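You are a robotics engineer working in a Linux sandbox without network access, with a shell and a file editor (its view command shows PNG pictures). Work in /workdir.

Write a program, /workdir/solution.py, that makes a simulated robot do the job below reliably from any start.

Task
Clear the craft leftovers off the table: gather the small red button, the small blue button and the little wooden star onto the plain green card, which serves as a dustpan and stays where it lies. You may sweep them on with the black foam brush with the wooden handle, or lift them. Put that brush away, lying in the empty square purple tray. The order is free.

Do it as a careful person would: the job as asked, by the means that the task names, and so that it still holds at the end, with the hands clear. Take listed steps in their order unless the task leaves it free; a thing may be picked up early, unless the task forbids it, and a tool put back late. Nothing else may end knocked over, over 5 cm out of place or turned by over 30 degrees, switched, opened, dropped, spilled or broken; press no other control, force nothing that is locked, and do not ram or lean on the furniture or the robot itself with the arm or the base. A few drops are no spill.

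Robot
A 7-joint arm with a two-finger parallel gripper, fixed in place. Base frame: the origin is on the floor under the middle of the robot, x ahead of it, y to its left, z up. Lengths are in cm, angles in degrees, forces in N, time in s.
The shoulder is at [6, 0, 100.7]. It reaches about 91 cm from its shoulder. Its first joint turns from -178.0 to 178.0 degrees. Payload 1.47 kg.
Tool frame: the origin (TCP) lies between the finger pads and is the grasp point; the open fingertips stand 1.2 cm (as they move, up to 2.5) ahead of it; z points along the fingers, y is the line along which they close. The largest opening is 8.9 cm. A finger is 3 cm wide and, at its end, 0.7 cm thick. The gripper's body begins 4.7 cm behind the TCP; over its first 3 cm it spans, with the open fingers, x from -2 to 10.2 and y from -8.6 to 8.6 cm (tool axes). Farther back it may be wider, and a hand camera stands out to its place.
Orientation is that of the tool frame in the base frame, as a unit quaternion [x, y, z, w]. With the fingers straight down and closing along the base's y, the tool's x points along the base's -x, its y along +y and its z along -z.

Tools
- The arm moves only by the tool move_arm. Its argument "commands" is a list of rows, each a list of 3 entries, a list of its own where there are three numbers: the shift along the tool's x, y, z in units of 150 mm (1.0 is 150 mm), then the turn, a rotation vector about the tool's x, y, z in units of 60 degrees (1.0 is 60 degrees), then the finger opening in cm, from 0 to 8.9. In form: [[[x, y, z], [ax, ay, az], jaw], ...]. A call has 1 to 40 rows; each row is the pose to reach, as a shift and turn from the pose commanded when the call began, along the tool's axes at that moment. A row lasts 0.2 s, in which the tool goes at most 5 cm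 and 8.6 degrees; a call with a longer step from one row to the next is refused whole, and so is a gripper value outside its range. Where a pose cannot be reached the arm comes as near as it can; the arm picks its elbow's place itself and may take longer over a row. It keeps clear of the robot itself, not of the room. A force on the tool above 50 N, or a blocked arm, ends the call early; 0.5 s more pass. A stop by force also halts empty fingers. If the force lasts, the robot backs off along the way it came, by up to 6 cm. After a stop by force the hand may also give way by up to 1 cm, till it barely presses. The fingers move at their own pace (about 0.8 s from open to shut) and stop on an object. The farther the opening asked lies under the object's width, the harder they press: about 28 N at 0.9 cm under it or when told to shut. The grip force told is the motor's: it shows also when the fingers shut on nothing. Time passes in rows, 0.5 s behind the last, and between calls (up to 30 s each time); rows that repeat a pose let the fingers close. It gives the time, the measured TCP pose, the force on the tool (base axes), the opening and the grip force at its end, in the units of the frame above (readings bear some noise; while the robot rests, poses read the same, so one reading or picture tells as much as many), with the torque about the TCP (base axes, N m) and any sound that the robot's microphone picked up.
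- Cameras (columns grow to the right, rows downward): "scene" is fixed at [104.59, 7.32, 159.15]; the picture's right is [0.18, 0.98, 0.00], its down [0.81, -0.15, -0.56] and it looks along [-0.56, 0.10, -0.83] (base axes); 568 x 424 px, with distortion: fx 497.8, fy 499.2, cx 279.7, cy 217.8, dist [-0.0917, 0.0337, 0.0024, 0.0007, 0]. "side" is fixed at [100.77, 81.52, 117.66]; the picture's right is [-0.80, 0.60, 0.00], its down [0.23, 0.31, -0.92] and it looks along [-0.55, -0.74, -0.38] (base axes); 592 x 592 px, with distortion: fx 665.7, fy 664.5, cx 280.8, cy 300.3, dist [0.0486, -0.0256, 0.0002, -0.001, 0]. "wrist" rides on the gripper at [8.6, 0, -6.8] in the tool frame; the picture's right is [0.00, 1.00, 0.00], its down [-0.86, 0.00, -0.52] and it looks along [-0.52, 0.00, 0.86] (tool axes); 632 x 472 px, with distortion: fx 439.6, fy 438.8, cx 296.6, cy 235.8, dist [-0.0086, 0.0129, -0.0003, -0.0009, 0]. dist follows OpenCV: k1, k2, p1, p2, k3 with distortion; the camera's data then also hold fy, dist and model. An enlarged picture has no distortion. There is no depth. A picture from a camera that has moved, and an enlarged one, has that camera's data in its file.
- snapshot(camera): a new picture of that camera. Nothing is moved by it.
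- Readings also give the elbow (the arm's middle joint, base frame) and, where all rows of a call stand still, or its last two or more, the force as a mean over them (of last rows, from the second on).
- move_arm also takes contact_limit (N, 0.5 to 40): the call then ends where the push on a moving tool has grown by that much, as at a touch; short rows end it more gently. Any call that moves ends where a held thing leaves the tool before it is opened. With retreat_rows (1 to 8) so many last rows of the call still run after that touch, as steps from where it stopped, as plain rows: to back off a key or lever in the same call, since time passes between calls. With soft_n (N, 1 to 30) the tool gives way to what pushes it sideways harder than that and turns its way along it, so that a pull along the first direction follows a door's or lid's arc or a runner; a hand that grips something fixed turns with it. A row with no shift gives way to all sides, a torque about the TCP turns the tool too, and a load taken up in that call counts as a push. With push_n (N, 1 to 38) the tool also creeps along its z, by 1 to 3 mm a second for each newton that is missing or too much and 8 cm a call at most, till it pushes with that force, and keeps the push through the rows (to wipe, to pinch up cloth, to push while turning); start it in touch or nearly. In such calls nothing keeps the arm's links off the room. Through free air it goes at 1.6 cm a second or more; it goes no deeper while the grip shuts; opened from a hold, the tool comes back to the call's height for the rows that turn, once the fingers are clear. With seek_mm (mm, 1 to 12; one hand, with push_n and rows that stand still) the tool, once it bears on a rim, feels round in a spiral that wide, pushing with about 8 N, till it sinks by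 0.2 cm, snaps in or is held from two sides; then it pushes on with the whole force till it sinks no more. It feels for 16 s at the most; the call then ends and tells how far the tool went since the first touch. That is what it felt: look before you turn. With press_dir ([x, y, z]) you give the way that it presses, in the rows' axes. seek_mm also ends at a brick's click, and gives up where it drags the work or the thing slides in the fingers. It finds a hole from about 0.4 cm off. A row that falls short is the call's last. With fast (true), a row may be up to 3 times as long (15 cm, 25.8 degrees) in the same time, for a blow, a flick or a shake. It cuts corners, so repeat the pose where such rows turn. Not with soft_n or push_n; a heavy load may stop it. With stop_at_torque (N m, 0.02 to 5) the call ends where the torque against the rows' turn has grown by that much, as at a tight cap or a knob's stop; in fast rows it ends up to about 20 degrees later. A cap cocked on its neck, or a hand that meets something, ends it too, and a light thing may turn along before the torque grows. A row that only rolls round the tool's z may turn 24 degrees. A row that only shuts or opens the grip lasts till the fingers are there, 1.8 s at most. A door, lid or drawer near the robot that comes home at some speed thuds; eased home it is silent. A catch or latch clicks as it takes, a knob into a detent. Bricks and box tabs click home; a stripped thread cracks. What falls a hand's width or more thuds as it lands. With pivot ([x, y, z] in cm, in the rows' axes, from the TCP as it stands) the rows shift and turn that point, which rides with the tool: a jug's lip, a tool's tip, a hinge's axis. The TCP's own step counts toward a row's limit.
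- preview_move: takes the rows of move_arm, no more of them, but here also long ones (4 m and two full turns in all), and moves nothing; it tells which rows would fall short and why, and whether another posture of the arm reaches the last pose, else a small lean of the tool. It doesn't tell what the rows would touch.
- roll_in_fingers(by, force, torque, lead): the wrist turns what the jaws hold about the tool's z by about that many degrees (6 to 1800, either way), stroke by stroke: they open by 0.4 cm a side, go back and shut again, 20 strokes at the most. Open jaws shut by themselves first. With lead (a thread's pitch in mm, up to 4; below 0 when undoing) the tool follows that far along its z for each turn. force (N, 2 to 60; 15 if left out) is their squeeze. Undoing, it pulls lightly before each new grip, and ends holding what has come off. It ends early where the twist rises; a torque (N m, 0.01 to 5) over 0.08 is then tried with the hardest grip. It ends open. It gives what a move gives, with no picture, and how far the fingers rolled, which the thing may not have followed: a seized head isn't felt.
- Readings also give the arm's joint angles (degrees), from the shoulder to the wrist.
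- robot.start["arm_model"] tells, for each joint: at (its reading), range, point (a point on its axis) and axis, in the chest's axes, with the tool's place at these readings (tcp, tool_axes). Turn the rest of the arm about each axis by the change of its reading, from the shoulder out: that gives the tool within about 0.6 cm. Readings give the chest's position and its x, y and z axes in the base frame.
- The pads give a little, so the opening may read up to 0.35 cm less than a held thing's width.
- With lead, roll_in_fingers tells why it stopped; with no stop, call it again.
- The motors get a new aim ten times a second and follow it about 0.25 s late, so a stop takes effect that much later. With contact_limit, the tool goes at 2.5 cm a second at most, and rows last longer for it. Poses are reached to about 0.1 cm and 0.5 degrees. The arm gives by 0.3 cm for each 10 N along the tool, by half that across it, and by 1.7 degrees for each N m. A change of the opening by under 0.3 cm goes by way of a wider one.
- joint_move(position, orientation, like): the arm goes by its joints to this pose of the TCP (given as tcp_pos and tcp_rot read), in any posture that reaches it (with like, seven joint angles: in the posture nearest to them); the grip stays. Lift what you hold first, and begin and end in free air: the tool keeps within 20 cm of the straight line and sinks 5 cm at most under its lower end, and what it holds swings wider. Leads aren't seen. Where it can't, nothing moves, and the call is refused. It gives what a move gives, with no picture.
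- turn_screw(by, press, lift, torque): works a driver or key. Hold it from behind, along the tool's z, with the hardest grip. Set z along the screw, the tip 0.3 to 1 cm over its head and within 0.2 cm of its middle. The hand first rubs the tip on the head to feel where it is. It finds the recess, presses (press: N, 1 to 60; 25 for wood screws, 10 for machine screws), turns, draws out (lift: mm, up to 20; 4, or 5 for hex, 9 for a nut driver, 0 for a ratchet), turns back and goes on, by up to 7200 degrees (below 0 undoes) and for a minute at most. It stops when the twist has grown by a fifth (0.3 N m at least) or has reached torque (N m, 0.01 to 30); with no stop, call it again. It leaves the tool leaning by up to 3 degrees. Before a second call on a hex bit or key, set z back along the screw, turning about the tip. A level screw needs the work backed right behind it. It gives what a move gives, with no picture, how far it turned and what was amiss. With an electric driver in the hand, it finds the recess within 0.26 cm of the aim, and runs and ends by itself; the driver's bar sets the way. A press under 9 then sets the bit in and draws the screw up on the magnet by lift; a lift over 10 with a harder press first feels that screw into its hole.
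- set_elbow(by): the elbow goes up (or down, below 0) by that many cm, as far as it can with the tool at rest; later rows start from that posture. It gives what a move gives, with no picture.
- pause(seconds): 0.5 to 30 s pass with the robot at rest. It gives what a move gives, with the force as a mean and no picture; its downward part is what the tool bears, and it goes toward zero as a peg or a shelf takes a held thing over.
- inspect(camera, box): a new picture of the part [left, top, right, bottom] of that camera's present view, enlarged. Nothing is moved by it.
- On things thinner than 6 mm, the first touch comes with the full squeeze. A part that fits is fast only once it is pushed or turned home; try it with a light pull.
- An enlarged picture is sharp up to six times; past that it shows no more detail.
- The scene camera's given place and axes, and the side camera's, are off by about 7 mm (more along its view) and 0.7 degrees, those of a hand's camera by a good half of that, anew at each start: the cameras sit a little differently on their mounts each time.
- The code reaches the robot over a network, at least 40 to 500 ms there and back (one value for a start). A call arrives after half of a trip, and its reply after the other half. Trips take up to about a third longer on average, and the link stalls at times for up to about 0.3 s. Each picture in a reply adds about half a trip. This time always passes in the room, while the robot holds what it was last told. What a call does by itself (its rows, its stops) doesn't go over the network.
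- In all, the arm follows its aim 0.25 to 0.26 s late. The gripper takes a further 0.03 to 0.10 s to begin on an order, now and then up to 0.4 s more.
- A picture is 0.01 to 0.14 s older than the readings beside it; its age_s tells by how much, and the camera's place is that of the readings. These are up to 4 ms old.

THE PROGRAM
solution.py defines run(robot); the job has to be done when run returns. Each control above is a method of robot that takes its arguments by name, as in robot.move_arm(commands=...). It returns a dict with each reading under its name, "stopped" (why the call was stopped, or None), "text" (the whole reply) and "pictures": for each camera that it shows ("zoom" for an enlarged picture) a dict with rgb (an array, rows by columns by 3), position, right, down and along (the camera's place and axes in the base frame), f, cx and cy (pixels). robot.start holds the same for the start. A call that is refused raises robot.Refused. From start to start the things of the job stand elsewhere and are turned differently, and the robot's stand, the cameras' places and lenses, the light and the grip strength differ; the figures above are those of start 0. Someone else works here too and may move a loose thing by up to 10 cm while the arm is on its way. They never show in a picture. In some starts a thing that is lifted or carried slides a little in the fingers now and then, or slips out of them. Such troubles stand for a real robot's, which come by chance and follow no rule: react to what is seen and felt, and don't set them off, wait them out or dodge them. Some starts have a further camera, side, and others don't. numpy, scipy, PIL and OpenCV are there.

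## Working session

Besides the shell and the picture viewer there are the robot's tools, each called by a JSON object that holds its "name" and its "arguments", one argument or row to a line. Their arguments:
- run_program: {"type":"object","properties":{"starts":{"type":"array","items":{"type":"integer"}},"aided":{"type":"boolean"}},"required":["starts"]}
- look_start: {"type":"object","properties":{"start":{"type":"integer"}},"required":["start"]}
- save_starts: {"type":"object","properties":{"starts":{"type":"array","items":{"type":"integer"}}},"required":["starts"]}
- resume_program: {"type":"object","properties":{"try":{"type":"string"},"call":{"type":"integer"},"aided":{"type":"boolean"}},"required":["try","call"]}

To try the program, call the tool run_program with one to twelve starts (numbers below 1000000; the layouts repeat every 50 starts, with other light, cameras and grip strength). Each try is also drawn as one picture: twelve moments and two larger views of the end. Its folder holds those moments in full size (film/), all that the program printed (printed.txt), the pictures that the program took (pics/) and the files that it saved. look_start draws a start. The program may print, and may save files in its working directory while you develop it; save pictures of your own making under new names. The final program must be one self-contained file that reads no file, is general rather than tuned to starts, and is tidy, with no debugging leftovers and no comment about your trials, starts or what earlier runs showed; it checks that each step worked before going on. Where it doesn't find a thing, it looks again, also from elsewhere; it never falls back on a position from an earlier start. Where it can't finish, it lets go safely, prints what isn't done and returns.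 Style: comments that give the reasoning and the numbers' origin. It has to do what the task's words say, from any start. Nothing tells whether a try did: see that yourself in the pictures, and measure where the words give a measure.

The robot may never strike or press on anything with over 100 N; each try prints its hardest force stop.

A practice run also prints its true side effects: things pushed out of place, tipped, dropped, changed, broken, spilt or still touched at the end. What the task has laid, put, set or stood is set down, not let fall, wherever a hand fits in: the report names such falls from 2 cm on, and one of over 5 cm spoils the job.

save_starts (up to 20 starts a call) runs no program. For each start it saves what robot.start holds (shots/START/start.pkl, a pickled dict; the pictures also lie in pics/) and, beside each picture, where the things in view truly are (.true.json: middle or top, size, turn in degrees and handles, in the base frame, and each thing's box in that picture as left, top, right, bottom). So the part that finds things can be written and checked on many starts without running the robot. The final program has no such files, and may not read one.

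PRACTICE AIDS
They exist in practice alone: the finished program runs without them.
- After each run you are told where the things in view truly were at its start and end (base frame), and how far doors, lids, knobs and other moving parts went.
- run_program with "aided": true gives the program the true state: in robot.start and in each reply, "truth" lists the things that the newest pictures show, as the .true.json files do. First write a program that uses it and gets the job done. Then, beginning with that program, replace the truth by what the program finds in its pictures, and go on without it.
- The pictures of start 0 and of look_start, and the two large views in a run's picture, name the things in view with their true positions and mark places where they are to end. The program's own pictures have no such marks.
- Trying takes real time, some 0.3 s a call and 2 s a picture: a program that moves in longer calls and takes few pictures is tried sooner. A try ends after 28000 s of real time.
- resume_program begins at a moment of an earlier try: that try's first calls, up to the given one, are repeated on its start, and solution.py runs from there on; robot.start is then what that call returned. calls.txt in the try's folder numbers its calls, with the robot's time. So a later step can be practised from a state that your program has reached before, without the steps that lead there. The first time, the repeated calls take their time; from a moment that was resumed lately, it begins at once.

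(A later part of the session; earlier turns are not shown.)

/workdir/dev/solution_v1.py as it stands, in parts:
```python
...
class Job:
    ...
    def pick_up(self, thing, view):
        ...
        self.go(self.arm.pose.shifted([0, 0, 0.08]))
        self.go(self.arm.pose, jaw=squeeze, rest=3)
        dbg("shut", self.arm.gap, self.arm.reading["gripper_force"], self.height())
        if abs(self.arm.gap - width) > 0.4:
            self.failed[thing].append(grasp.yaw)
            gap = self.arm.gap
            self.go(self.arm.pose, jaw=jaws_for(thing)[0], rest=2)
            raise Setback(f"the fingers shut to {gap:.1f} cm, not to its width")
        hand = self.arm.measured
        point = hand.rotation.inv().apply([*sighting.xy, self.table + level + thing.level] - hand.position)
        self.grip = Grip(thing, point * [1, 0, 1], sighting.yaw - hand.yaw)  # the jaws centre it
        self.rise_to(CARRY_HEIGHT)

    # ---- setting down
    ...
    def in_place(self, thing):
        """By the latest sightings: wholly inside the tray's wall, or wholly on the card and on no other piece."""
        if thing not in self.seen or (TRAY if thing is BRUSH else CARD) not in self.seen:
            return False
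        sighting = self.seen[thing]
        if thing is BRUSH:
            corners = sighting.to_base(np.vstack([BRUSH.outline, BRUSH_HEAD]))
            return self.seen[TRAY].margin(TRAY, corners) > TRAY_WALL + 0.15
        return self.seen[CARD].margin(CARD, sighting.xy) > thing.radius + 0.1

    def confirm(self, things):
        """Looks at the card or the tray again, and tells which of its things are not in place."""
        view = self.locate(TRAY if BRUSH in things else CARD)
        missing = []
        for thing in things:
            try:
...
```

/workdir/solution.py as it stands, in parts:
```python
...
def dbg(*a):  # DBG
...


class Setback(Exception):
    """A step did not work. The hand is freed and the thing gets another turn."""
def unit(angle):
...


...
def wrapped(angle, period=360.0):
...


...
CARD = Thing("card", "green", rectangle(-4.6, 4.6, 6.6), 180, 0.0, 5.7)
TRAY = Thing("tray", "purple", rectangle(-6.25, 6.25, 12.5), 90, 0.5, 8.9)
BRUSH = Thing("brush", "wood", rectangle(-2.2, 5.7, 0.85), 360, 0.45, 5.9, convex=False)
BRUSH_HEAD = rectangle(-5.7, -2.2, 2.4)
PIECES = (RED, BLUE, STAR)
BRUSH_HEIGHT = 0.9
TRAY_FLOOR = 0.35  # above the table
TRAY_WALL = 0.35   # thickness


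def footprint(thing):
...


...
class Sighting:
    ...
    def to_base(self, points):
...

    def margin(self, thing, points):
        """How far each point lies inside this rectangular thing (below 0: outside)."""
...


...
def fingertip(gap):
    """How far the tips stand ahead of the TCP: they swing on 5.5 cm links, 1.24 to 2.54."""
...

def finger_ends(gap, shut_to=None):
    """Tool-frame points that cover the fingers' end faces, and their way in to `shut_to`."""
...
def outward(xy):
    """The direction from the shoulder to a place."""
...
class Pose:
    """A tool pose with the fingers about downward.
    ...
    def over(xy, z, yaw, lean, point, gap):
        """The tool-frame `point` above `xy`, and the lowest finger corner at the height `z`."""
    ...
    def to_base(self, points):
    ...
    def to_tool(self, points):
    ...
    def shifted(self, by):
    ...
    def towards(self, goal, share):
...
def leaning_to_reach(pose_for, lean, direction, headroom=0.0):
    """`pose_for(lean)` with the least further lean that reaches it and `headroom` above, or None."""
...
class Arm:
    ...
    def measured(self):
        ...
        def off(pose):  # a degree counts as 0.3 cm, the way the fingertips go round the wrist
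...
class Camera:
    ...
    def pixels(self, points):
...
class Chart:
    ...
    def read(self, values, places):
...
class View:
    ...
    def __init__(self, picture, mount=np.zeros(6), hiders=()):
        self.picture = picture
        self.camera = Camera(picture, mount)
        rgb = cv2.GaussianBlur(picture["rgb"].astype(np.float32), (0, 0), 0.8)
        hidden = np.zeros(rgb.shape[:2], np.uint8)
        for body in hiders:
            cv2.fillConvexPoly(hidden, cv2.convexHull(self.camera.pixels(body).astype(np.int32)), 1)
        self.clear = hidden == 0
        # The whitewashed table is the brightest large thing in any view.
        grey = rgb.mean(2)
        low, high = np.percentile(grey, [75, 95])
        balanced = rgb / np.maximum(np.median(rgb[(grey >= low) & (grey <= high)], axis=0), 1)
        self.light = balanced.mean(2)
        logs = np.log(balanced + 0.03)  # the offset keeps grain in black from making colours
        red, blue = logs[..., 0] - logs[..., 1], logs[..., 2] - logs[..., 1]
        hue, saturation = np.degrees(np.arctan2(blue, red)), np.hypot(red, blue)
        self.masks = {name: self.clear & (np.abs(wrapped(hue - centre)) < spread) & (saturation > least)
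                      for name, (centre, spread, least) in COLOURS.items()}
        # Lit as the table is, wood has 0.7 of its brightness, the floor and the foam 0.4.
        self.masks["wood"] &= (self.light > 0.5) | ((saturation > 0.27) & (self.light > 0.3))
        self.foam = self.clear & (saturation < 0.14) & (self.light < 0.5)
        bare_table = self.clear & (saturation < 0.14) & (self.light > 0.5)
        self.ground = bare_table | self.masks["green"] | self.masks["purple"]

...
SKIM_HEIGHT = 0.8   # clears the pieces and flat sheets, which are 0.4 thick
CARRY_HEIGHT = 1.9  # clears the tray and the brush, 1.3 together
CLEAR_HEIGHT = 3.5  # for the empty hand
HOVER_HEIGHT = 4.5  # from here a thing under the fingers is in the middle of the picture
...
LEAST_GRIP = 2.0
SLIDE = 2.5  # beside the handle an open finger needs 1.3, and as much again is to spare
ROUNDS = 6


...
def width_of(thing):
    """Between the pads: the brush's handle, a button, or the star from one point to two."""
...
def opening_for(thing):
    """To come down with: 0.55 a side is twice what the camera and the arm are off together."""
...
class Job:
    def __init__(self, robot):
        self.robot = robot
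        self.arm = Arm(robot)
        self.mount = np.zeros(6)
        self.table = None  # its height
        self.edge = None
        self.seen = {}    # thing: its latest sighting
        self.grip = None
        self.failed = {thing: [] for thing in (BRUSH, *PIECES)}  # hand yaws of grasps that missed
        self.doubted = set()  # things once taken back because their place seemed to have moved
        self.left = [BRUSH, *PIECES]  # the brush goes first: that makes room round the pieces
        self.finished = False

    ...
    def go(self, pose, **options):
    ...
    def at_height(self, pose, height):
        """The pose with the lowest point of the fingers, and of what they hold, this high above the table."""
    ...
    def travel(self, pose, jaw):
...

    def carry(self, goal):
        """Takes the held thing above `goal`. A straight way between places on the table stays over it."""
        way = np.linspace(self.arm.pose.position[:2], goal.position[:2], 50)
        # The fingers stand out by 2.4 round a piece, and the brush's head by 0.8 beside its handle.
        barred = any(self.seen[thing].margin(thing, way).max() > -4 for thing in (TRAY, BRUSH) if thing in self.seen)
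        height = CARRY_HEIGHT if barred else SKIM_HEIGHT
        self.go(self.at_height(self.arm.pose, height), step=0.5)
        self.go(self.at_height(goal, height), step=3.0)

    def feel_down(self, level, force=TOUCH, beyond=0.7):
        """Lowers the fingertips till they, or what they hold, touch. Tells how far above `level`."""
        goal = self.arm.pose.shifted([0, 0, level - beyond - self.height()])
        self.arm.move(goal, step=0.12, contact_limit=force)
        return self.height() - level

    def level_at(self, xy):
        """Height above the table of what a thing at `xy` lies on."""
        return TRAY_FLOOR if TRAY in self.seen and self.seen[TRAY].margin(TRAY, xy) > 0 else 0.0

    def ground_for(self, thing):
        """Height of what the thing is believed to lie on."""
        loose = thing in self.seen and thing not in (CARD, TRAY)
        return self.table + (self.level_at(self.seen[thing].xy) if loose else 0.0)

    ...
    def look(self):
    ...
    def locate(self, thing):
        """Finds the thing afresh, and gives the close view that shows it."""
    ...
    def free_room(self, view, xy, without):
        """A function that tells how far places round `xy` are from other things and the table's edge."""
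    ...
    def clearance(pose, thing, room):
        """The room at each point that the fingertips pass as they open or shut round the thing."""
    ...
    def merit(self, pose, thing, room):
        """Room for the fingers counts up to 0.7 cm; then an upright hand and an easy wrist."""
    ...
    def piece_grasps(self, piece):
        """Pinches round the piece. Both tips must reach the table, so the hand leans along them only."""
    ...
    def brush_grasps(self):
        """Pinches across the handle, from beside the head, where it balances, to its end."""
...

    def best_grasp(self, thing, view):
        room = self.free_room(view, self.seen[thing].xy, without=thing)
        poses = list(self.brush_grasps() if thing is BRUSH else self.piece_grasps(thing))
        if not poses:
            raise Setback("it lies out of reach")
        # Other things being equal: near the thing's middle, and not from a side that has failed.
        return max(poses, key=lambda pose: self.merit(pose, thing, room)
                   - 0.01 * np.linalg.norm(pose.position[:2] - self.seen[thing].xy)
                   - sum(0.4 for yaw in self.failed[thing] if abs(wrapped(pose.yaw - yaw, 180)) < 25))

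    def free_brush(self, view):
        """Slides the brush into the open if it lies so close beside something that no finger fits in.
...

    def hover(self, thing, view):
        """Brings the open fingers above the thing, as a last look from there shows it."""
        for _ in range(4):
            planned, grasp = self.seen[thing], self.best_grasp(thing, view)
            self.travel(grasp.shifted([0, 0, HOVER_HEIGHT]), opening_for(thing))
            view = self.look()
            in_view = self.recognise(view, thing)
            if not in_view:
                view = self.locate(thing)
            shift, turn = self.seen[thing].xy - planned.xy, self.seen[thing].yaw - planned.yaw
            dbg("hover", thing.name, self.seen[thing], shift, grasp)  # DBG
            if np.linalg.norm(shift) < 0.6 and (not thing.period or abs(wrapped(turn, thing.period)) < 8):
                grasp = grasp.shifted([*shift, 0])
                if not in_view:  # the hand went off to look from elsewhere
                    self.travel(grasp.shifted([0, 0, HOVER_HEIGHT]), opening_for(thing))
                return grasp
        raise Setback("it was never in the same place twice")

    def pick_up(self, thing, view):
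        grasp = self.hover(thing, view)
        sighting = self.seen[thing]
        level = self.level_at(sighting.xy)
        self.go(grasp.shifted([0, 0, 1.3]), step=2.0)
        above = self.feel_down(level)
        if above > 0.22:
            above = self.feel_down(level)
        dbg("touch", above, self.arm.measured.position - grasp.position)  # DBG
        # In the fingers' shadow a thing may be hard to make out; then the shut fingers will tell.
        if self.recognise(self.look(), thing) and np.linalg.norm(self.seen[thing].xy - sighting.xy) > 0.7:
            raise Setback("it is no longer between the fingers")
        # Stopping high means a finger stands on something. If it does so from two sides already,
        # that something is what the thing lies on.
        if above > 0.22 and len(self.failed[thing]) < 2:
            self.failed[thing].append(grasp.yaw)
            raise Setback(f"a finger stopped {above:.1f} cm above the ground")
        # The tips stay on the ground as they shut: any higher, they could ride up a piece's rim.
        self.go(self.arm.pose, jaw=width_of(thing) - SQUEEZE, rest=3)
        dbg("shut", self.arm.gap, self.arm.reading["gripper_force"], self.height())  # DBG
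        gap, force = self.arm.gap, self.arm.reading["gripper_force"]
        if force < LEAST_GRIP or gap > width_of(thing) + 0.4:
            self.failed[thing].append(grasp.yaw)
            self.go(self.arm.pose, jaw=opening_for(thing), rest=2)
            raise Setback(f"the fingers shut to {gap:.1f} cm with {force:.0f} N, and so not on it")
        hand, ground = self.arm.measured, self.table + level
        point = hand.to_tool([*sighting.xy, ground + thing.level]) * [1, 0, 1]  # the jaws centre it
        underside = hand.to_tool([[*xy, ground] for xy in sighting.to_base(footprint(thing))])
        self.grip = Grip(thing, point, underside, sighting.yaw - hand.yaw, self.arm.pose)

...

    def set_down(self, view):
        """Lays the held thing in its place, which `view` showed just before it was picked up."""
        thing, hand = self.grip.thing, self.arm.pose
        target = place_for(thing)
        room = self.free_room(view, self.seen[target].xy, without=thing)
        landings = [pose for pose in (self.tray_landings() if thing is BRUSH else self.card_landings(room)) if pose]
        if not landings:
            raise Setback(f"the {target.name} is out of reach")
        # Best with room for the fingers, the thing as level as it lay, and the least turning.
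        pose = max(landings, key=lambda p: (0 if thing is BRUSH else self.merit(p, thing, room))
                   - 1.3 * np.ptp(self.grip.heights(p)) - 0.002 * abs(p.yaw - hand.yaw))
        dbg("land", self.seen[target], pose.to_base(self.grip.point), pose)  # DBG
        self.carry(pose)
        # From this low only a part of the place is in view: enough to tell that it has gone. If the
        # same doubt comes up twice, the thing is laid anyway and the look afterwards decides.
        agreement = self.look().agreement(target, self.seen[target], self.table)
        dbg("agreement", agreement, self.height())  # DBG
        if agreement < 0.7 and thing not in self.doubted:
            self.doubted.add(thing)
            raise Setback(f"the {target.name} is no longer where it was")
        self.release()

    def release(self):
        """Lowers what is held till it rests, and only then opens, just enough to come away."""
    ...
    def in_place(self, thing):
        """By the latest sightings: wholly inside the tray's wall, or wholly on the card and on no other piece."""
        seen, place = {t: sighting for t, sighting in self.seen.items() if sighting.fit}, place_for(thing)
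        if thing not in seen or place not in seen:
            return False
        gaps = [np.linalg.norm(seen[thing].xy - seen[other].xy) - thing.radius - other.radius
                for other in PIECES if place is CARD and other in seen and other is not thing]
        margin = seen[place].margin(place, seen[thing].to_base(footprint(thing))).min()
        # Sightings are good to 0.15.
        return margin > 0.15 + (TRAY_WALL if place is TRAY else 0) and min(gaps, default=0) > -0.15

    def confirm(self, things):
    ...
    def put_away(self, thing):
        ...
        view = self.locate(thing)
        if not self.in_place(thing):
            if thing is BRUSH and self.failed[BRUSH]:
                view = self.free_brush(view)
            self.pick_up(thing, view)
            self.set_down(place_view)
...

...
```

View /workdir/dev/o.png

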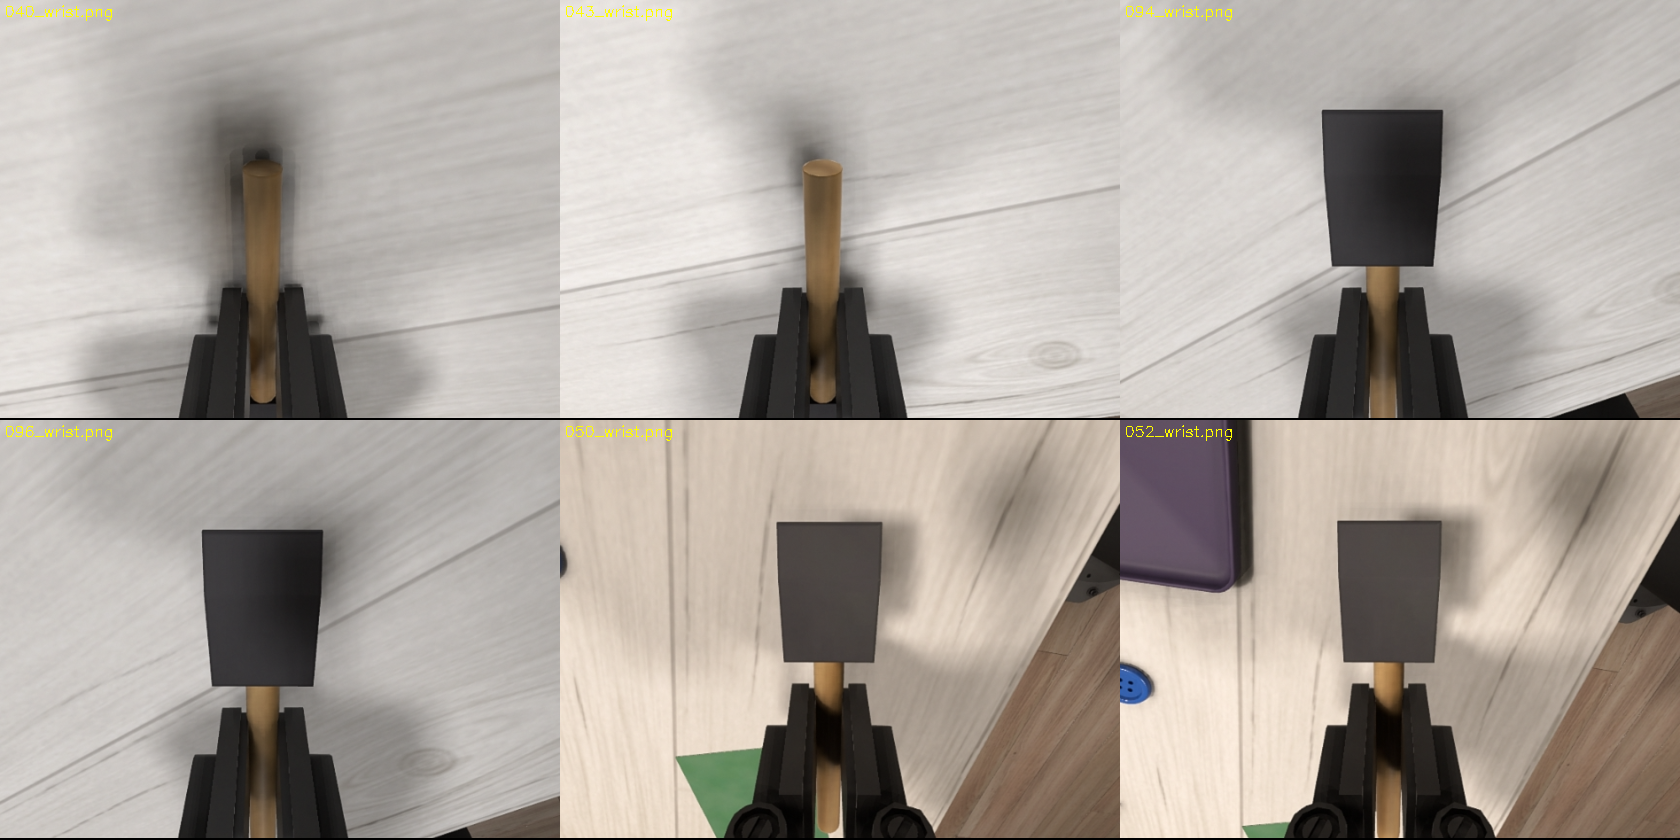

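```bash
cd /workdir && python3 - <<'EOF'
s = open('dev/solution_v7.py').read()
def rep(a, b, n=1):
    global s
    assert s.count(a) == n, (s.count(a), a)
    s = s.replace(a, b)
def between(a, b, new):
    global s
    i = s.index(a); j = s.index(b, i)
    s = s[:i] + new + s[j:]

rep('''BRUSH_HEIGHT = 0.9
TRAY_FLOOR = 0.35  # above the table
''', '''TRAY_FLOOR = 0.35  # above the table
TRAY_RIM = 1.0     # above the table
''')

rep('''        # Lit as the table is, wood has 0.7 of its brightness, the floor and the foam 0.4.
        self.masks["wood"] &=''', '''        # Lit as the table is, wood has 0.7 of its brightness, the floor and the foam 0.4.
        self.shaded_wood = self.masks["wood"] & (saturation > 0.27)
        self.masks["wood"] &=''')
rep('''self.masks["wood"] &= (self.light > 0.5) | ((saturation > 0.27) & (self.light > 0.3))''',
    '''self.masks["wood"] &= (self.light > 0.5) | (self.shaded_wood & (self.light > 0.3))''')

rep('''CARRY_HEIGHT = 1.9  # clears the tray and the brush, 1.3 together''',
    '''CARRY_HEIGHT = 2.1  # clears the tray and the brush, 1.3 together''')
rep('''SLIDE = 2.5  # beside the handle an open finger needs 1.3, and as much again is to spare
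ROUNDS = 6
''', '''SLIDE = 2.5  # beside a thing an open finger needs 1.3, and as much again is to spare
STAGE = 4.0  # of a carry between two looks; under the 5 cm by which nothing may be shoved
ROUNDS = 8
''')
rep('''        self.doubted = set()  # things once taken back because their place seemed to have moved
''', '''        self.doubts = set()
''')

between('''    def carry(self, goal):''', '''    def feel_down(''', '''    def carry(self, goal):
        """Takes the held thing above `goal`. A straight way between places on the table stays over it."""
        way = np.linspace(self.arm.pose.position[:2], goal.position[:2], 50)
        # The fingers stand out by 2.4 round a piece, and the brush's head by 0.8 beside its handle.
        barred = any(self.seen[thing].margin(thing, way).max() > -4 for thing in (TRAY, BRUSH) if thing in self.seen)
        height = CARRY_HEIGHT if barred or self.grip.thing is BRUSH else SKIM_HEIGHT
        lifted = self.at_height(self.arm.pose, height)
        if abs(lifted.position[2] - self.arm.pose.position[2]) > 0.2:
            self.go(lifted, step=0.5)
        self.go(self.at_height(goal, height), step=3.0)

''')

between('''    def level_at(self, xy):''', '''    def ground_for(''', '''    def level_at(self, places):
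        """Height above the table of the highest ground at a place, or within a ring of places."""
        depth = self.seen[TRAY].margin(TRAY, places) if TRAY in self.seen else -1.0
        if np.max(depth) < 0:
            return 0.0
        return TRAY_FLOOR if np.min(depth) > TRAY_WALL else TRAY_RIM

''')

between('''    def best_grasp(self, thing, view):''', '''    def hover(self, thing, view):''', '''    def grasps(self, thing):
        return list(self.brush_grasps() if thing is BRUSH else self.piece_grasps(thing))

    def best_grasp(self, thing, view):
        room, poses = self.free_room(view, self.seen[thing].xy, without=thing), self.grasps(thing)
        if not poses:
            raise Setback("it lies out of reach")
        # Other things being equal: near the thing's middle, and not from a side that has failed.
        return max(poses, key=lambda pose: self.merit(pose, thing, room)
                   - 0.01 * np.linalg.norm(pose.position[:2] - self.seen[thing].xy)
                   - sum(0.4 for yaw in self.failed[thing] if abs(wrapped(pose.yaw - yaw, 180)) < 25))

    def slide_free(self, thing, view):
        """Slides a thing into the open if it lies so close beside another that no finger fits in.

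        The shut fingertips fit on a piece, or on the brush's head, and hold it better than the table.
        """
        sighting = self.seen[thing]
        room = self.free_room(view, sighting.xy, without=thing)
        top = sighting.to_base(BRUSH_HEAD.mean(0)) if thing is BRUSH else sighting.xy
        poses = [leaning_to_reach(lambda lean: Pose.over(top, self.table, outward(top) + twist, lean,
                                                         [0, 0, fingertip(0)], 0), (0, 0), -twist, HOVER_HEIGHT)
                 for twist in range(-90, 90, 10)]
        # The fingers come down up to 0.3 off. The card or the tray under it would be dragged along.
        if (any(self.clearance(pose, thing, room).min() > 0.3 for pose in self.grasps(thing)) or not any(poses)
                or any(self.seen[place].margin(place, top) > 0 for place in (CARD, TRAY) if place in self.seen)):
            return view
        pose = max(filter(None, poses), key=lambda p: room(p.to_base(finger_ends(0))[:, :2]).min())
        outline = sighting.to_base(footprint(thing))
        way = max((SLIDE * unit(angle) for angle in range(0, 360, 15)), key=lambda way: sum(
            room(outline + share * way).min() + room(top[None] + share * way)[0] for share in (0.25, 0.5, 0.75, 1)))
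        self.travel(pose.shifted([0, 0, HOVER_HEIGHT]), 0.0)
        self.go(pose.shifted([0, 0, 2.0]), rest=2)
        above = self.feel_down(2 * thing.level, beyond=0.35)
        dbg("slide", way, above, self.arm.reading["contact_force"])  # DBG
        if abs(above) < 0.25:  # it lies flat on the table, and the fingers are on it
            self.go(self.arm.pose.shifted([0, 0, -0.15]))  # by the arm's give, about 4 N
            self.go(self.arm.pose.shifted([*way, 0]), step=0.4)
            dbg("slid", self.arm.reading["contact_force"])  # DBG
            self.failed[thing].clear()
        return self.locate(thing)

''')

rep('''        level = self.level_at(sighting.xy)
        self.go(grasp.shifted([0, 0, 1.3]), step=2.0)
        above = self.feel_down(level)
        if above > 0.22:
            above = self.feel_down(level)
''', '''        level = self.level_at(grasp.to_base(finger_ends(opening_for(thing)))[:, :2])
        self.go(self.at_height(grasp, level + 1.3), step=2.0)
        # What lies across the tray's wall is taken at the rim; any lower, the wall would be pinched too.
        beyond = 0.0 if level == TRAY_RIM else 0.7
        above = self.feel_down(level, beyond=beyond)
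        if above > 0.22:
            above = self.feel_down(level, beyond=beyond)
''')
rep('''dbg("touch", above,''', '''dbg("touch", level, above,''')
rep('''gap > width_of(thing) + 0.4:''', '''gap > width_of(thing) + 0.25:''')
rep('''        hand, ground = self.arm.measured, self.table + level
        point = hand.to_tool([*sighting.xy, ground + thing.level]) * [1, 0, 1]  # the jaws centre it
        underside = hand.to_tool([[*xy, ground] for xy in sighting.to_base(footprint(thing))])
''', '''        hand = self.arm.measured
        point = hand.to_tool([*sighting.xy, self.table + level + thing.level]) * [1, 0, 1]  # the jaws centre it
        underside = hand.to_tool([[*xy, self.table + min(self.level_at(xy), level)]
                                  for xy in sighting.to_base(footprint(thing))])
''')

rep('''    def set_down(self, view):
''', '''    def doubt(self, what):
        """Gives up for this turn. Pictures can mislead, so the same doubt is not heeded twice."""
        if (self.grip.thing, what) not in self.doubts:
            self.doubts.add((self.grip.thing, what))
            raise Setback(what)

    def handle_ends(self):
        """The picture rows in which the held brush's handle begins and ends."""
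        view = self.look()
        middle = int(view.camera.pixels(self.arm.measured.to_base([self.grip.point]))[0, 0])
        wood = (view.masks["wood"] | view.shaded_wood)[:, middle - 8:middle + 8].mean(1) > 0.5
        dbg("ends", wood.argmax(), len(wood) - wood[::-1].argmax())  # DBG
        return np.array([wood.argmax(), wood[::-1].argmax()])

    def carry_brush(self, goal):
        """Goes in stages: tipped in the fingers, the brush hangs low and would shove the light tray."""
        start, ends = self.arm.pose, self.handle_ends()
        way = np.linalg.norm(goal.position - start.position) + BRUSH.radius * np.radians(abs(goal.yaw - start.yaw))
        for share in np.linspace(0, 1, int(way / STAGE) + 2)[1:]:
            self.carry(start.towards(goal, share))
            # Tipped by 10 degrees it reaches the rim; that moves the handle's ends by 10 rows or more.
            if np.abs(self.handle_ends() - ends).max() > 7:
                self.doubt("it has shifted in the fingers")

    def set_down(self, view):
''')
between('''        self.carry(pose)
        # From this low''', '''        self.release()

    def release''', '''        if thing is BRUSH:
            self.carry_brush(pose)
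        else:
            self.carry(pose)
        # From this low only a part of the place is in view, but enough to tell that it has gone.
        agreement = self.look().agreement(target, self.seen[target], self.table)
        dbg("agreement", agreement, self.height())  # DBG
        if agreement < 0.7:
            self.doubt(f"the {target.name} is no longer where it was")
''')

rep('''        # Sightings are good to 0.15.
        return margin > 0.15 + (TRAY_WALL if place is TRAY else 0) and min(gaps, default=0) > -0.15
''', '''        # Sightings are good to 0.15. In the tray, that lets pass a brush that lies against the wall.
        return margin > 0.15 and min(gaps, default=0) > -0.15
''')
rep('''            if thing is BRUSH and self.failed[BRUSH]:
                view = self.free_brush(view)
''', '''            if self.failed[thing]:
                view = self.slide_free(thing, view)
''')
open('dev/solution_v8.py', 'w').write(s)
EOF
python3 -m pyflakes dev/solution_v8.py 2>/dev/null; cat dev/solution_v8.py dev/inject_straddle.py > solution.py; python3 -c "import solution"
```

```text
(no output)
```

{"name": "run_program", "arguments": {
  "starts": [101,106,109,113,116]
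}}

```text
start 101: the program ran to its end; ended at 526 s after 310 calls; force stops 0; side effects: none; picture: runs/026_start101/film.png
truly, at the start (base frame, cm): button middle [68.9, 40.5, 76.2], turned -98.0 degrees; card blank middle [54.0, 18.7, 76.0], turned 59.0 degrees; button middle [67.3, -9.7, 76.2], turned -100.0 degrees; wooden star middle [68.5, 6.3, 76.2], turned -30.0 degrees; foam paste brush middle [55.5, -27.6, 76.4], turned 136.0 degrees; die tray middle [49.4, -7.5, 76.5], turned -2.0 degrees
truly, at the end (base frame, cm): button middle [68.9, 40.5, 76.2], turned -98.0 degrees; card blank middle [54.0, 18.7, 76.0], turned 59.0 degrees; button middle [67.3, -9.7, 76.2], turned -100.0 degrees; wooden star middle [68.5, 6.3, 76.2], turned -30.0 degrees; foam paste brush middle [49.8, 0.5, 76.4], turned -178.0 degrees; die tray middle [49.4, -7.5, 76.5], turned -2.0 degrees; cutting plate middle [79.5, 3.1, 76.1], turned -85.0 degrees; frosted plastic shim middle [81.5, -18.5, 76.0], turned -97.0 degrees; magnetic sheet middle [86.7, 12.0, 76.3], turned -93.0 degrees; cutting plate middle [86.7, 12.0, 76.1], turned -93.0 degrees; card strip middle [91.2, 11.6, 76.5], turned -93.0 degrees; bare clear stamp middle [89.6, 18.1, 76.1], turned -104.0 degrees
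truly, parts that move: torn end flap turns from 75 (shut) to 0 (open) degrees: -0 at the start, -0 to -0 on the way, -0 at the end; calendar door turns from 0 (shut) to 115 (open) degrees: 7 at the start, 7 to 7 on the way, 7 at the end; folder flap turns from 0 (shut) to 165 (open) degrees: -0.2 at the start, -0.2 to -0.2 on the way, -0.2 at the end
case 0 out 2.4 slant 195
fetched in turn 1
case 1 out 1.9 slant 45
fetched in turn 1
case 2 out 1.8 slant 180
Setback (brush): the fingers shut to 0.5 cm with 0 N, and so not on it.
Setback (brush): the fingers shut to 0.6 cm with 0 N, and so not on it.
Setback (brush): the fingers shut to 0.5 cm with 0 N, and so not on it.
Setback (brush): the fingers shut to 0.5 cm with 0 N, and so not on it.
Setback (brush): it is no longer between the fingers.
Setback (brush): it is no longer between the fingers.
  staging setback it is no longer between the fingers
  staging setback the fingers shut to 0.4 cm with 0 N, and so not on it
  staging setback the fingers shut to 0.4 cm with 0 N, and so not on it
case 3 out -1.6 slant -45
Setback (brush): it is no longer between the fingers.
Setback (brush): it is no longer between the fingers.
Setback (brush): it is no longer between the fingers.
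Setback (brush): it is no longer between the fingers.
Setback (brush): it is no longer between the fingers.
Setback (brush): it is no longer between the fingers.

start 106: the program ran to its end; ended at 342 s after 201 calls; force stops 0; side effects: none; picture: runs/026_start106/film.png
truly, at the start (base frame, cm): button middle [63.3, 30.3, 76.2], turned 64.0 degrees; card blank middle [63.5, 13.2, 76.0], turned -75.0 degrees; button middle [50.7, 17.2, 76.2], turned -69.0 degrees; wooden star middle [59.0, 7.0, 76.2], turned 73.0 degrees; foam paste brush middle [44.8, 5.9, 76.4], turned 26.0 degrees; die tray middle [57.2, -20.4, 76.5], turned -102.0 degrees; card front middle [71.0, 51.5, 76.0], turned -87.0 degrees; ink pad lid middle [80.0, 39.5, 76.6], turned -81.0 degrees; ink pad middle [82.0, 29.7, 76.7], turned -96.0 degrees
truly, at the end (base frame, cm): button middle [63.3, 30.3, 76.2], turned 64.0 degrees; card blank middle [63.6, 13.2, 76.0], turned -75.0 degrees; button middle [50.7, 17.2, 76.2], turned -69.0 degrees; wooden star middle [59.0, 7.0, 76.2], turned 73.0 degrees; foam paste brush middle [57.1, -20.3, 76.8], turned -56.0 degrees; die tray middle [57.2, -20.1, 76.5], turned -101.0 degrees; frosted plastic shim middle [76.5, -23.5, 76.0], turned -97.0 degrees; cutting plate middle [74.5, -1.9, 76.1], turned -85.0 degrees; magnetic sheet middle [81.7, 7.0, 76.3], turned -93.0 degrees; cutting plate middle [81.7, 7.0, 76.1], turned -93.0 degrees; piece of tape middle [86.2, 3.7, 76.5], turned -93.0 degrees; card strip middle [86.2, 6.6, 76.5], turned -93.0 degrees; calendar door middle [93.5, 1.5, 77.7], turned to -0.0 degrees (shut 0.0, open 115.0)
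truly, parts that move: torn end flap turns from 75 (shut) to 0 (open) degrees: -0 at the start, -0 to -0 on the way, -0 at the end; calendar door turns from 0 (shut) to 115 (open) degrees: 7 at the start, -0 to 7 on the way, -0 at the end; calendar door turns from 0 (shut) to 115 (open) degrees: 7 at the start, 7 to 7 on the way, 7 at the end; calendar door turns from 0 (shut) to 115 (open) degrees: -0 at the start, -0 to -0 on the way, -0 at the end; calendar door turns from 0 (shut) to 115 (open) degrees: -0 at the start, -0 to -0 on the way, -0 at the end; calendar door turns from 0 (shut) to 115 (open) degrees: -0 at the start, -0 to -0 on the way, -0 at the end; calendar door turns from 0 (shut) to 115 (open) degrees: -0 at the start, -0 to -0 on the way, -0 at the end; calendar door turns from 0 (shut) to 115 (open) degrees: 3 at the start, 3 to 3 on the way, 3 at the end
case 0 out 0.6 slant -45
fetched in turn 1
case 1 out -0.7 slant -70
fetched in turn 1
case 2 out -1.5 slant 0
fetched in turn 1
case 3 out 0.9 slant 165
fetched in turn 1

start 109: the program ran to its end; ended at 349 s after 186 calls; force stops 0; side effects: none; picture: runs/026_start109/film.png
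truly, at the start (base frame, cm): button middle [60.3, 13.9, 76.2], turned 44.0 degrees; card blank middle [55.3, 25.8, 76.0], turned -88.0 degrees; button middle [63.7, 17.3, 76.2], turned 133.0 degrees; wooden star middle [42.7, 12.7, 76.2], turned -139.0 degrees; foam paste brush middle [54.7, 4.4, 76.4], turned -164.0 degrees; die tray middle [57.1, -13.2, 76.5], turned 115.0 degrees; cutting plate middle [74.5, 3.1, 76.1], turned -85.0 degrees
truly, at the end (base frame, cm): button middle [60.3, 13.9, 76.2], turned 44.0 degrees; card blank middle [55.3, 25.8, 76.0], turned -88.0 degrees; button middle [63.7, 17.3, 76.2], turned 133.0 degrees; wooden star middle [42.7, 12.7, 76.2], turned -139.0 degrees; foam paste brush middle [56.9, -13.4, 76.8], turned -115.0 degrees; die tray middle [57.1, -13.2, 76.5], turned 115.0 degrees; frosted plastic shim middle [76.5, -18.5, 76.0], turned -97.0 degrees; cutting plate middle [74.5, 3.1, 76.1], turned -85.0 degrees; card blank middle [72.5, -44.5, 76.0], turned -86.0 degrees; magnetic sheet middle [81.7, 12.0, 76.3], turned -93.0 degrees; cutting plate middle [81.7, 12.0, 76.1], turned -93.0 degrees; folded tape end middle [86.2, 8.1, 76.4], turned to -0.1 degrees (shut 0.0, open 90.0); piece of tape middle [86.2, 8.7, 76.5], turned -93.0 degrees; card strip middle [86.2, 11.6, 76.5], turned -93.0 degrees; bare clear stamp middle [84.6, 18.1, 76.1], turned -104.0 degrees
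truly, parts that move: folded tape end turns from 0 (shut) to 90 (open) degrees: -0.1 at the start, -0.1 to -0.1 on the way, -0.1 at the end
case 0 out -2.4 slant 45
fetched in turn 1
case 1 out -2.5 slant 180
fetched in turn 1
case 2 out -0.7 slant 110
Setback (brush): it has shifted in the fingers.
fetched in turn 2
case 3 out 1.5 slant 45
fetched in turn 1

start 113: the program ran to its end; ended at 432 s after 262 calls; force stops 0; side effects: none; picture: runs/026_start113/film.png
truly, at the start (base frame, cm): button middle [53.5, 2.2, 76.2], turned 79.0 degrees; card blank middle [65.2, 22.5, 76.0], turned 67.0 degrees; button middle [57.0, 5.5, 76.2], turned 122.0 degrees; wooden star middle [61.1, 35.7, 76.2], turned -166.0 degrees; foam paste brush middle [55.0, -7.9, 76.4], turned -114.0 degrees; die tray middle [47.2, -29.6, 76.5], turned 101.0 degrees; frosted plastic shim middle [76.5, -18.5, 76.0], turned -97.0 degrees; cutting plate middle [74.5, 3.1, 76.1], turned -85.0 degrees; card blank middle [72.5, -44.5, 76.0], turned -86.0 degrees
truly, at the end (base frame, cm): button middle [53.5, 2.2, 76.2], turned 79.0 degrees; card blank middle [65.2, 22.5, 76.0], turned 67.0 degrees; button middle [57.0, 5.5, 76.2], turned 122.0 degrees; wooden star middle [61.1, 35.7, 76.2], turned -166.0 degrees; foam paste brush middle [46.8, -30.0, 76.8], turned -125.0 degrees; die tray middle [47.1, -30.0, 76.5], turned 100.0 degrees; card blank middle [72.5, -44.5, 76.0], turned -86.0 degrees; frosted plastic shim middle [76.5, -18.5, 76.0], turned -97.0 degrees; card blank middle [72.0, -53.0, 76.0], turned -93.0 degrees
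truly, parts that move: torn end flap turns from 75 (shut) to 0 (open) degrees: -0 at the start, -0 to -0 on the way, -0 at the end; calendar door turns from 0 (shut) to 115 (open) degrees: 7 at the start, -0 to 7 on the way, -0 at the end; folded tape end turns from 0 (shut) to 90 (open) degrees: -0.1 at the start, -0.1 to -0.1 on the way, -0.1 at the end; calendar door turns from 0 (shut) to 115 (open) degrees: -0 at the start, -0 to -0 on the way, -0 at the end; calendar door turns from 0 (shut) to 115 (open) degrees: 3 at the start, 3 to 3 on the way, 3 at the end
case 0 out -0.6 slant 250
fetched in turn 1
case 1 out 1.0 slant 210
fetched in turn 1
case 2 out 1.4 slant 165
Setback (brush): the fingers shut to 0.4 cm with 0 N, and so not on it.
Setback (brush): it has shifted in the fingers.
The hand could not be lifted: the arm was stopped (stopped in row 2: the held thing left the tool; the commanded pose is now the measured one).
Setback (brush): the fingers shut to 0.5 cm with 0 N, and so not on it.
fetched in turn 4
case 3 out 1.9 slant 45
fetched in turn 1

start 116: the program ran to its end; ended at 408 s after 240 calls; force stops 0; side effects: none; picture: runs/026_start116/film.png
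truly, at the start (base frame, cm): button middle [68.3, 13.1, 76.2], turned 158.0 degrees; card blank middle [58.0, 4.5, 76.0], turned 64.0 degrees; button middle [66.3, 25.9, 76.2], turned -151.0 degrees; wooden star middle [50.2, 13.7, 76.2], turned 167.0 degrees; foam paste brush middle [57.0, -11.9, 76.4], turned -4.0 degrees; die tray middle [63.6, -26.5, 76.5], turned 7.0 degrees
truly, at the end (base frame, cm): button middle [68.3, 13.1, 76.2], turned 158.0 degrees; card blank middle [58.0, 4.5, 76.0], turned 64.0 degrees; button middle [66.3, 25.9, 76.2], turned -151.0 degrees; wooden star middle [50.2, 13.7, 76.2], turned 167.0 degrees; foam paste brush middle [64.1, -26.5, 76.8], turned 146.0 degrees; die tray middle [64.5, -26.8, 76.5], turned 12.0 degrees; frosted plastic shim middle [81.5, -23.5, 76.0], turned -97.0 degrees; card blank middle [77.5, -49.5, 76.0], turned -86.0 degrees; cutting plate middle [79.5, -1.9, 76.1], turned -85.0 degrees; folder flap middle [95.0, -40.5, 76.2], turned to -0.2 degrees (shut 0.0, open 165.0); embossing folder middle [95.0, -40.5, 76.1], turned -85.0 degrees; card blank middle [77.0, -58.0, 76.0], turned -93.0 degrees; card blank middle [91.0, -52.0, 76.0], turned -96.0 degrees; reverse button middle [107.2, -14.3, 86.8], slid to -0.0 (shut 0.0, open 0.2); piece of tape middle [91.2, 3.7, 76.5], turned -93.0 degrees; magnetic sheet middle [86.7, 7.0, 76.3], turned -93.0 degrees
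truly, parts that move: torn end flap turns from 75 (shut) to 0 (open) degrees: -0 at the start, -0 to -0 on the way, -0 at the end; calendar door turns from 0 (shut) to 115 (open) degrees: -0 at the start, -0 to 7 on the way, -0 at the end; folder flap turns from 0 (shut) to 165 (open) degrees: -0.2 at the start, -0.2 to -0.2 on the way, -0.2 at the end; reverse button slides from 0 (shut) to 2 (open) mm: -0 at the start, -0 to -0 on the way, -0 at the end
  staging setback the fingers shut to 0.6 cm with 0 N, and so not on it
  staging setback it slipped out of the fingers
case 0 out -1.0 slant 180
Setback (brush): the fingers shut to 0.6 cm with 2 N, and so not on it.
fetched in turn 2
case 1 out -2.2 slant 250
fetched in turn 1
case 2 out 1.3 slant 210
fetched in turn 1
case 3 out -1.8 slant -70
Setback (brush): it has shifted in the fingers.
fetched in turn 2
```

```bash
cd /workdir && sed -n '/CASE 2/,$p' runs/026_start101/dbg.txt | grep -v '^look' | cut -c1-200 | head -34; echo; sed -n '/CASE 2/,/CASE 3/p' runs/026_start113/dbg.txt | grep -v '^look' | cut -c1-200 | head -40; echo; for s in 106 109 116; do grep -E '^ends|^shut|CASE' runs/026_start$s/dbg.txt | tr '\n' ';'; echo; done
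```

```text
CASE 2 1.81 180
hover brush (xy=([45.97,  0.48]), yaw=1.0, fit=0.82, shown=0.99) [-0.05  0.04] (([46.52,  0.45, 78.55]), yaw=(1.50), lean=([0., 0.]))
touch 1.0 -0.04 [-0.06 -0.02  0.96]
shut 0.48 0.0 1.01
slide [2.5 0. ] -0.34 [-0.8, -0.8, 1.1]
hover brush (xy=([46.03,  0.45]), yaw=1.5, fit=0.87, shown=0.99) [-0.03 -0.03] (([46.56,  0.49, 78.55]), yaw=(1.50), lean=([0., 0.]))
touch 1.0 -0.03 [-0.   -0.01  0.96]
shut 0.61 0.0 0.99
slide [2.5 0. ] -0.31 [0.0, 0.4, -0.3]
hover brush (xy=([46.01,  0.48]), yaw=0.0, fit=0.81, shown=0.98) [0.05 0.08] (([46.46,  0.42, 78.55]), yaw=(1.49), lean=([0., 0.]))
touch 1.0 -0.00 [0.01 0.01 0.99]
shut 0.45 0.0 1.03
slide [2.5 0. ] -0.32 [0.4, -0.1, -0.1]
hover brush (xy=([46.06,  0.41]), yaw=1.5, fit=0.87, shown=0.99) [0.02 0.02] (([46.54,  0.42, 78.55]), yaw=(2.50), lean=([0., 0.]))
touch 1.0 0.00 [0.01 0.04 1.01]
shut 0.5 0.1 1.00
slide [2.5 0. ] -0.43 [0.8, -0.6, 0.1]
hover brush (xy=([45.96,  0.38]), yaw=2.5, fit=0.83, shown=1.0) [-0.1  -0.02] (([50.16,  0.58, 78.55]), yaw=(2.50), lean=([0., 0.]))
touch 1.0 0.01 [-0.02  0.08  1.01]
slide [2.5 0. ] -0.43 [0.0, -0.8, 0.6]
hover brush (xy=([45.94,  0.39]), yaw=1.5, fit=0.84, shown=1.0) [-0.01 -0.  ] (([50.05,  0.58, 78.55]), yaw=(2.50), lean=([0., 0.]))
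touch 1.0 -0.10 [0.   0.09 0.9 ]
hover brush (xy=([46.04,  0.48]), yaw=1.5, fit=0.85, shown=1.0) [0.1  0.08] (([50.03,  0.58, 78.55]), yaw=(2.5), lean=([0., 0.]))
touch 1.0 0.03 [ 0.02 -0.1   1.03]
hover brush (xy=([46.04,  0.43]), yaw=0.5, fit=0.84, shown=0.99) [ 0.11 -0.02] (([46.43,  0.47, 78.55]), yaw=(1.50), lean=([0., 0.]))
touch 1.0 0.05 [-0.02  0.06  1.06]
shut 0.41 0.0 1.01
hover brush (xy=([46.05,  0.42]), yaw=1.0, fit=0.85, shown=0.97) [-0.04 -0.03] (([46.59,  0.46, 78.55]), yaw=(1.49), lean=([0., 0.]))
touch 1.0 -0.01 [ 0.03 -0.04  0.99]
shut 0.44 0.0 1.04
CASE 3 -1.62 -45
hover brush (xy=([45.91,  0.49]), yaw=0.5, fit=0.83, shown=0.99) [-0.14  0.07] (([49.55,  0.51, 78.55]), yaw=(1.49), lean=([0., 0.]))
touch 1.0 0.07 [0.01 0.03 1.08]
hover brush (xy=([46.02,  0.46]), yaw=1.5, fit=0.83, shown=1.0) [0.08 0.04] (([50.03,  0.53, 78.55]), yaw=(1.50), lean=([0., 0.]))

CASE 2 1.39 165
hover brush (xy=([ 45.61, -22.39]), yaw=187.5, fit=0.81, shown=1.0) [-0.06 -0.14] (([ 45.17, -22.33,  78.55]), yaw=(8.50), lean=([0., 0.]))
touch 1.0 0.02 [-0.08  0.15  1.03]
not recognised brush [(xy=([ 45.41, -22.44]), yaw=187.5, fit=0.64, shown=1.0)]
shut 0.44 0.2 1.09
slide [0.65 2.41] 0.66 [0.4, -0.4, 0.9]
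not recognised brush [(xy=([ 45.35, -22.12]), yaw=181.0, fit=0.85, shown=0.78)]
hover brush (xy=([ 45.55, -21.98]), yaw=182.0, fit=0.87, shown=1.0) [0. 0.] (([ 41.45, -22.16,  78.55]), yaw=(2.49), lean=([0., 0.]))
touch 0.0 0.20 [ 0.04 -0.04  0.2 ]
not recognised brush [(xy=([ 45.35, -22.11]), yaw=182.0, fit=0.51, shown=0.84)]
shut 0.87 20.6 0.18
land (xy=([ 47.23, -29.38]), yaw=10.5, fit=0.97, shown=1.0) [ 46.9  -29.15  76.61] (([ 43.43, -26.81,  78.88]), yaw=(-34.09), lean=([0.02, 0.01]))
ends 128 385
ends 114 383
slip clock: 267.2; tcp_pos: [41.5, -22.1, 80.78]; tcp_rot: [1.0, 0.02, 0.0, 0.0]; contact_force: [-0.3, 0.4, 0.4]; torque: [-0.02, -0.01, 0.0]; finger_gap: 0.88; gripper_force: 0.1; joint angles: [-35
slide [0.65 2.41] 0.66 [-0.3, -0.6, -0.4]
not recognised brush [(xy=([ 45.21, -22.44]), yaw=182.5, fit=0.87, shown=0.77)]
hover brush (xy=([ 45.29, -22.34]), yaw=183.5, fit=0.87, shown=1.0) [-0.01  0.02] (([ 41.2 , -22.61,  78.55]), yaw=(3.49), lean=([0., 0.]))
touch 1.0 -0.01 [-0.06  0.01  0.98]
not recognised brush []
shut 0.5 0.1 1.02
slide [0.65 2.41] 0.68 [0.6, 0.0, 0.8]
not recognised brush [(xy=([ 45.26, -22.54]), yaw=182.0, fit=0.85, shown=0.77)]
hover brush (xy=([ 45.25, -22.36]), yaw=183.0, fit=0.88, shown=1.0) [ 0.01 -0.02] (([ 41.14, -22.56,  78.55]), yaw=(2.99), lean=([0., 0.]))
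touch 0.0 0.16 [ 0.05 -0.    0.17]
not recognised brush [(xy=([ 45.13, -22.52]), yaw=183.0, fit=0.50, shown=0.83)]
shut 0.9 21.3 0.19
land (xy=([ 46.93, -29.86]), yaw=10.5, fit=0.97, shown=1.0) [ 46.6  -29.63  76.61] (([ 43.3 , -27.34,  78.88]), yaw=(-34.75), lean=([0.02, 0.04]))
ends 130 385
ends 130 383
ends 129 372
ends 130 355
agreement 0.97 2.22
release 0.22 0.84 19.6
confirm brush (xy=([ 46.68, -29.62]), yaw=144.5, fit=0.86, shown=1.0) True
hover brush (xy=([ 46.68, -29.64]), yaw=144.5, fit=0.82, shown=1.0) [-0.07  0.04] (([ 46.35, -29.39,  78.9 ]), yaw=(-35.50), lean=([0., 0.]))
touch 0.35 0.01 [-0.04 -0.05  0.02]
not recognised brush []
shut 0.84 21.6 0.41
CASE 3 1.90 45

shut 0.85 21.3 0.01;CASE 0 0.62 -45;shut 0.83 21.7 0.95;ends 355 472;ends 355 472;ends 356 472;shut 0.84 20.2 0.39;CASE 1 -0.65 -70;shut 0.86 21.6 0.41;ends 280 472;ends 280 472;ends 279 472;ends 279 472;shut 0.84 8.6 0.39;CASE 2 -1.48 0;shut 0.83 21.5 0.39;ends 183 448;ends 182 448;ends 183 448;shut 0.85 20.1 0.43;CASE 3 0.90 165;shut 0.8 8.7 1.04;ends 212 438;ends 211 438;ends 212 438;ends 212 438;
shut 0.84 16.7 -0.02;CASE 0 -2.40 45;shut 0.84 17.9 0.38;ends 229 437;ends 229 437;ends 229 437;shut 0.82 17.7 0.36;CASE 1 -2.45 180;shut 0.82 18.5 0.39;CASE 2 -0.66 110;shut 0.84 17.4 -0.01;ends 113 432;ends 113 410;shut 0.84 18.6 -0.01;ends 118 421;ends 118 412;ends 118 412;ends 118 411;shut 0.84 17.5 0.39;CASE 3 1.52 45;shut 0.83 16.9 1.02;ends 246 472;ends 246 472;ends 246 472;ends 246 472;
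shut 0.58 0.1 -0.01;shut 0.84 14.7 0.00;shut 0.84 7.2 0.01;CASE 0 -1.01 180;shut 0.64 1.7 1.20;shut 0.83 7.6 0.98;ends 226 449;ends 225 448;ends 226 449;shut 0.83 6.8 0.42;CASE 1 -2.20 250;shut 0.84 6.1 0.40;ends 179 432;ends 172 432;ends 172 432;shut 0.84 15.4 0.41;CASE 2 1.27 210;shut 0.83 7.5 1.00;ends 110 386;ends 111 386;ends 111 385;ends 111 385;shut 0.83 6.7 0.38;CASE 3 -1.81 -70;shut 0.83 14.8 1.15;ends 86 339;ends 86 316;shut 0.84 5.5 -0.00;ends 98 379;ends 94 369;ends 94 373;
```

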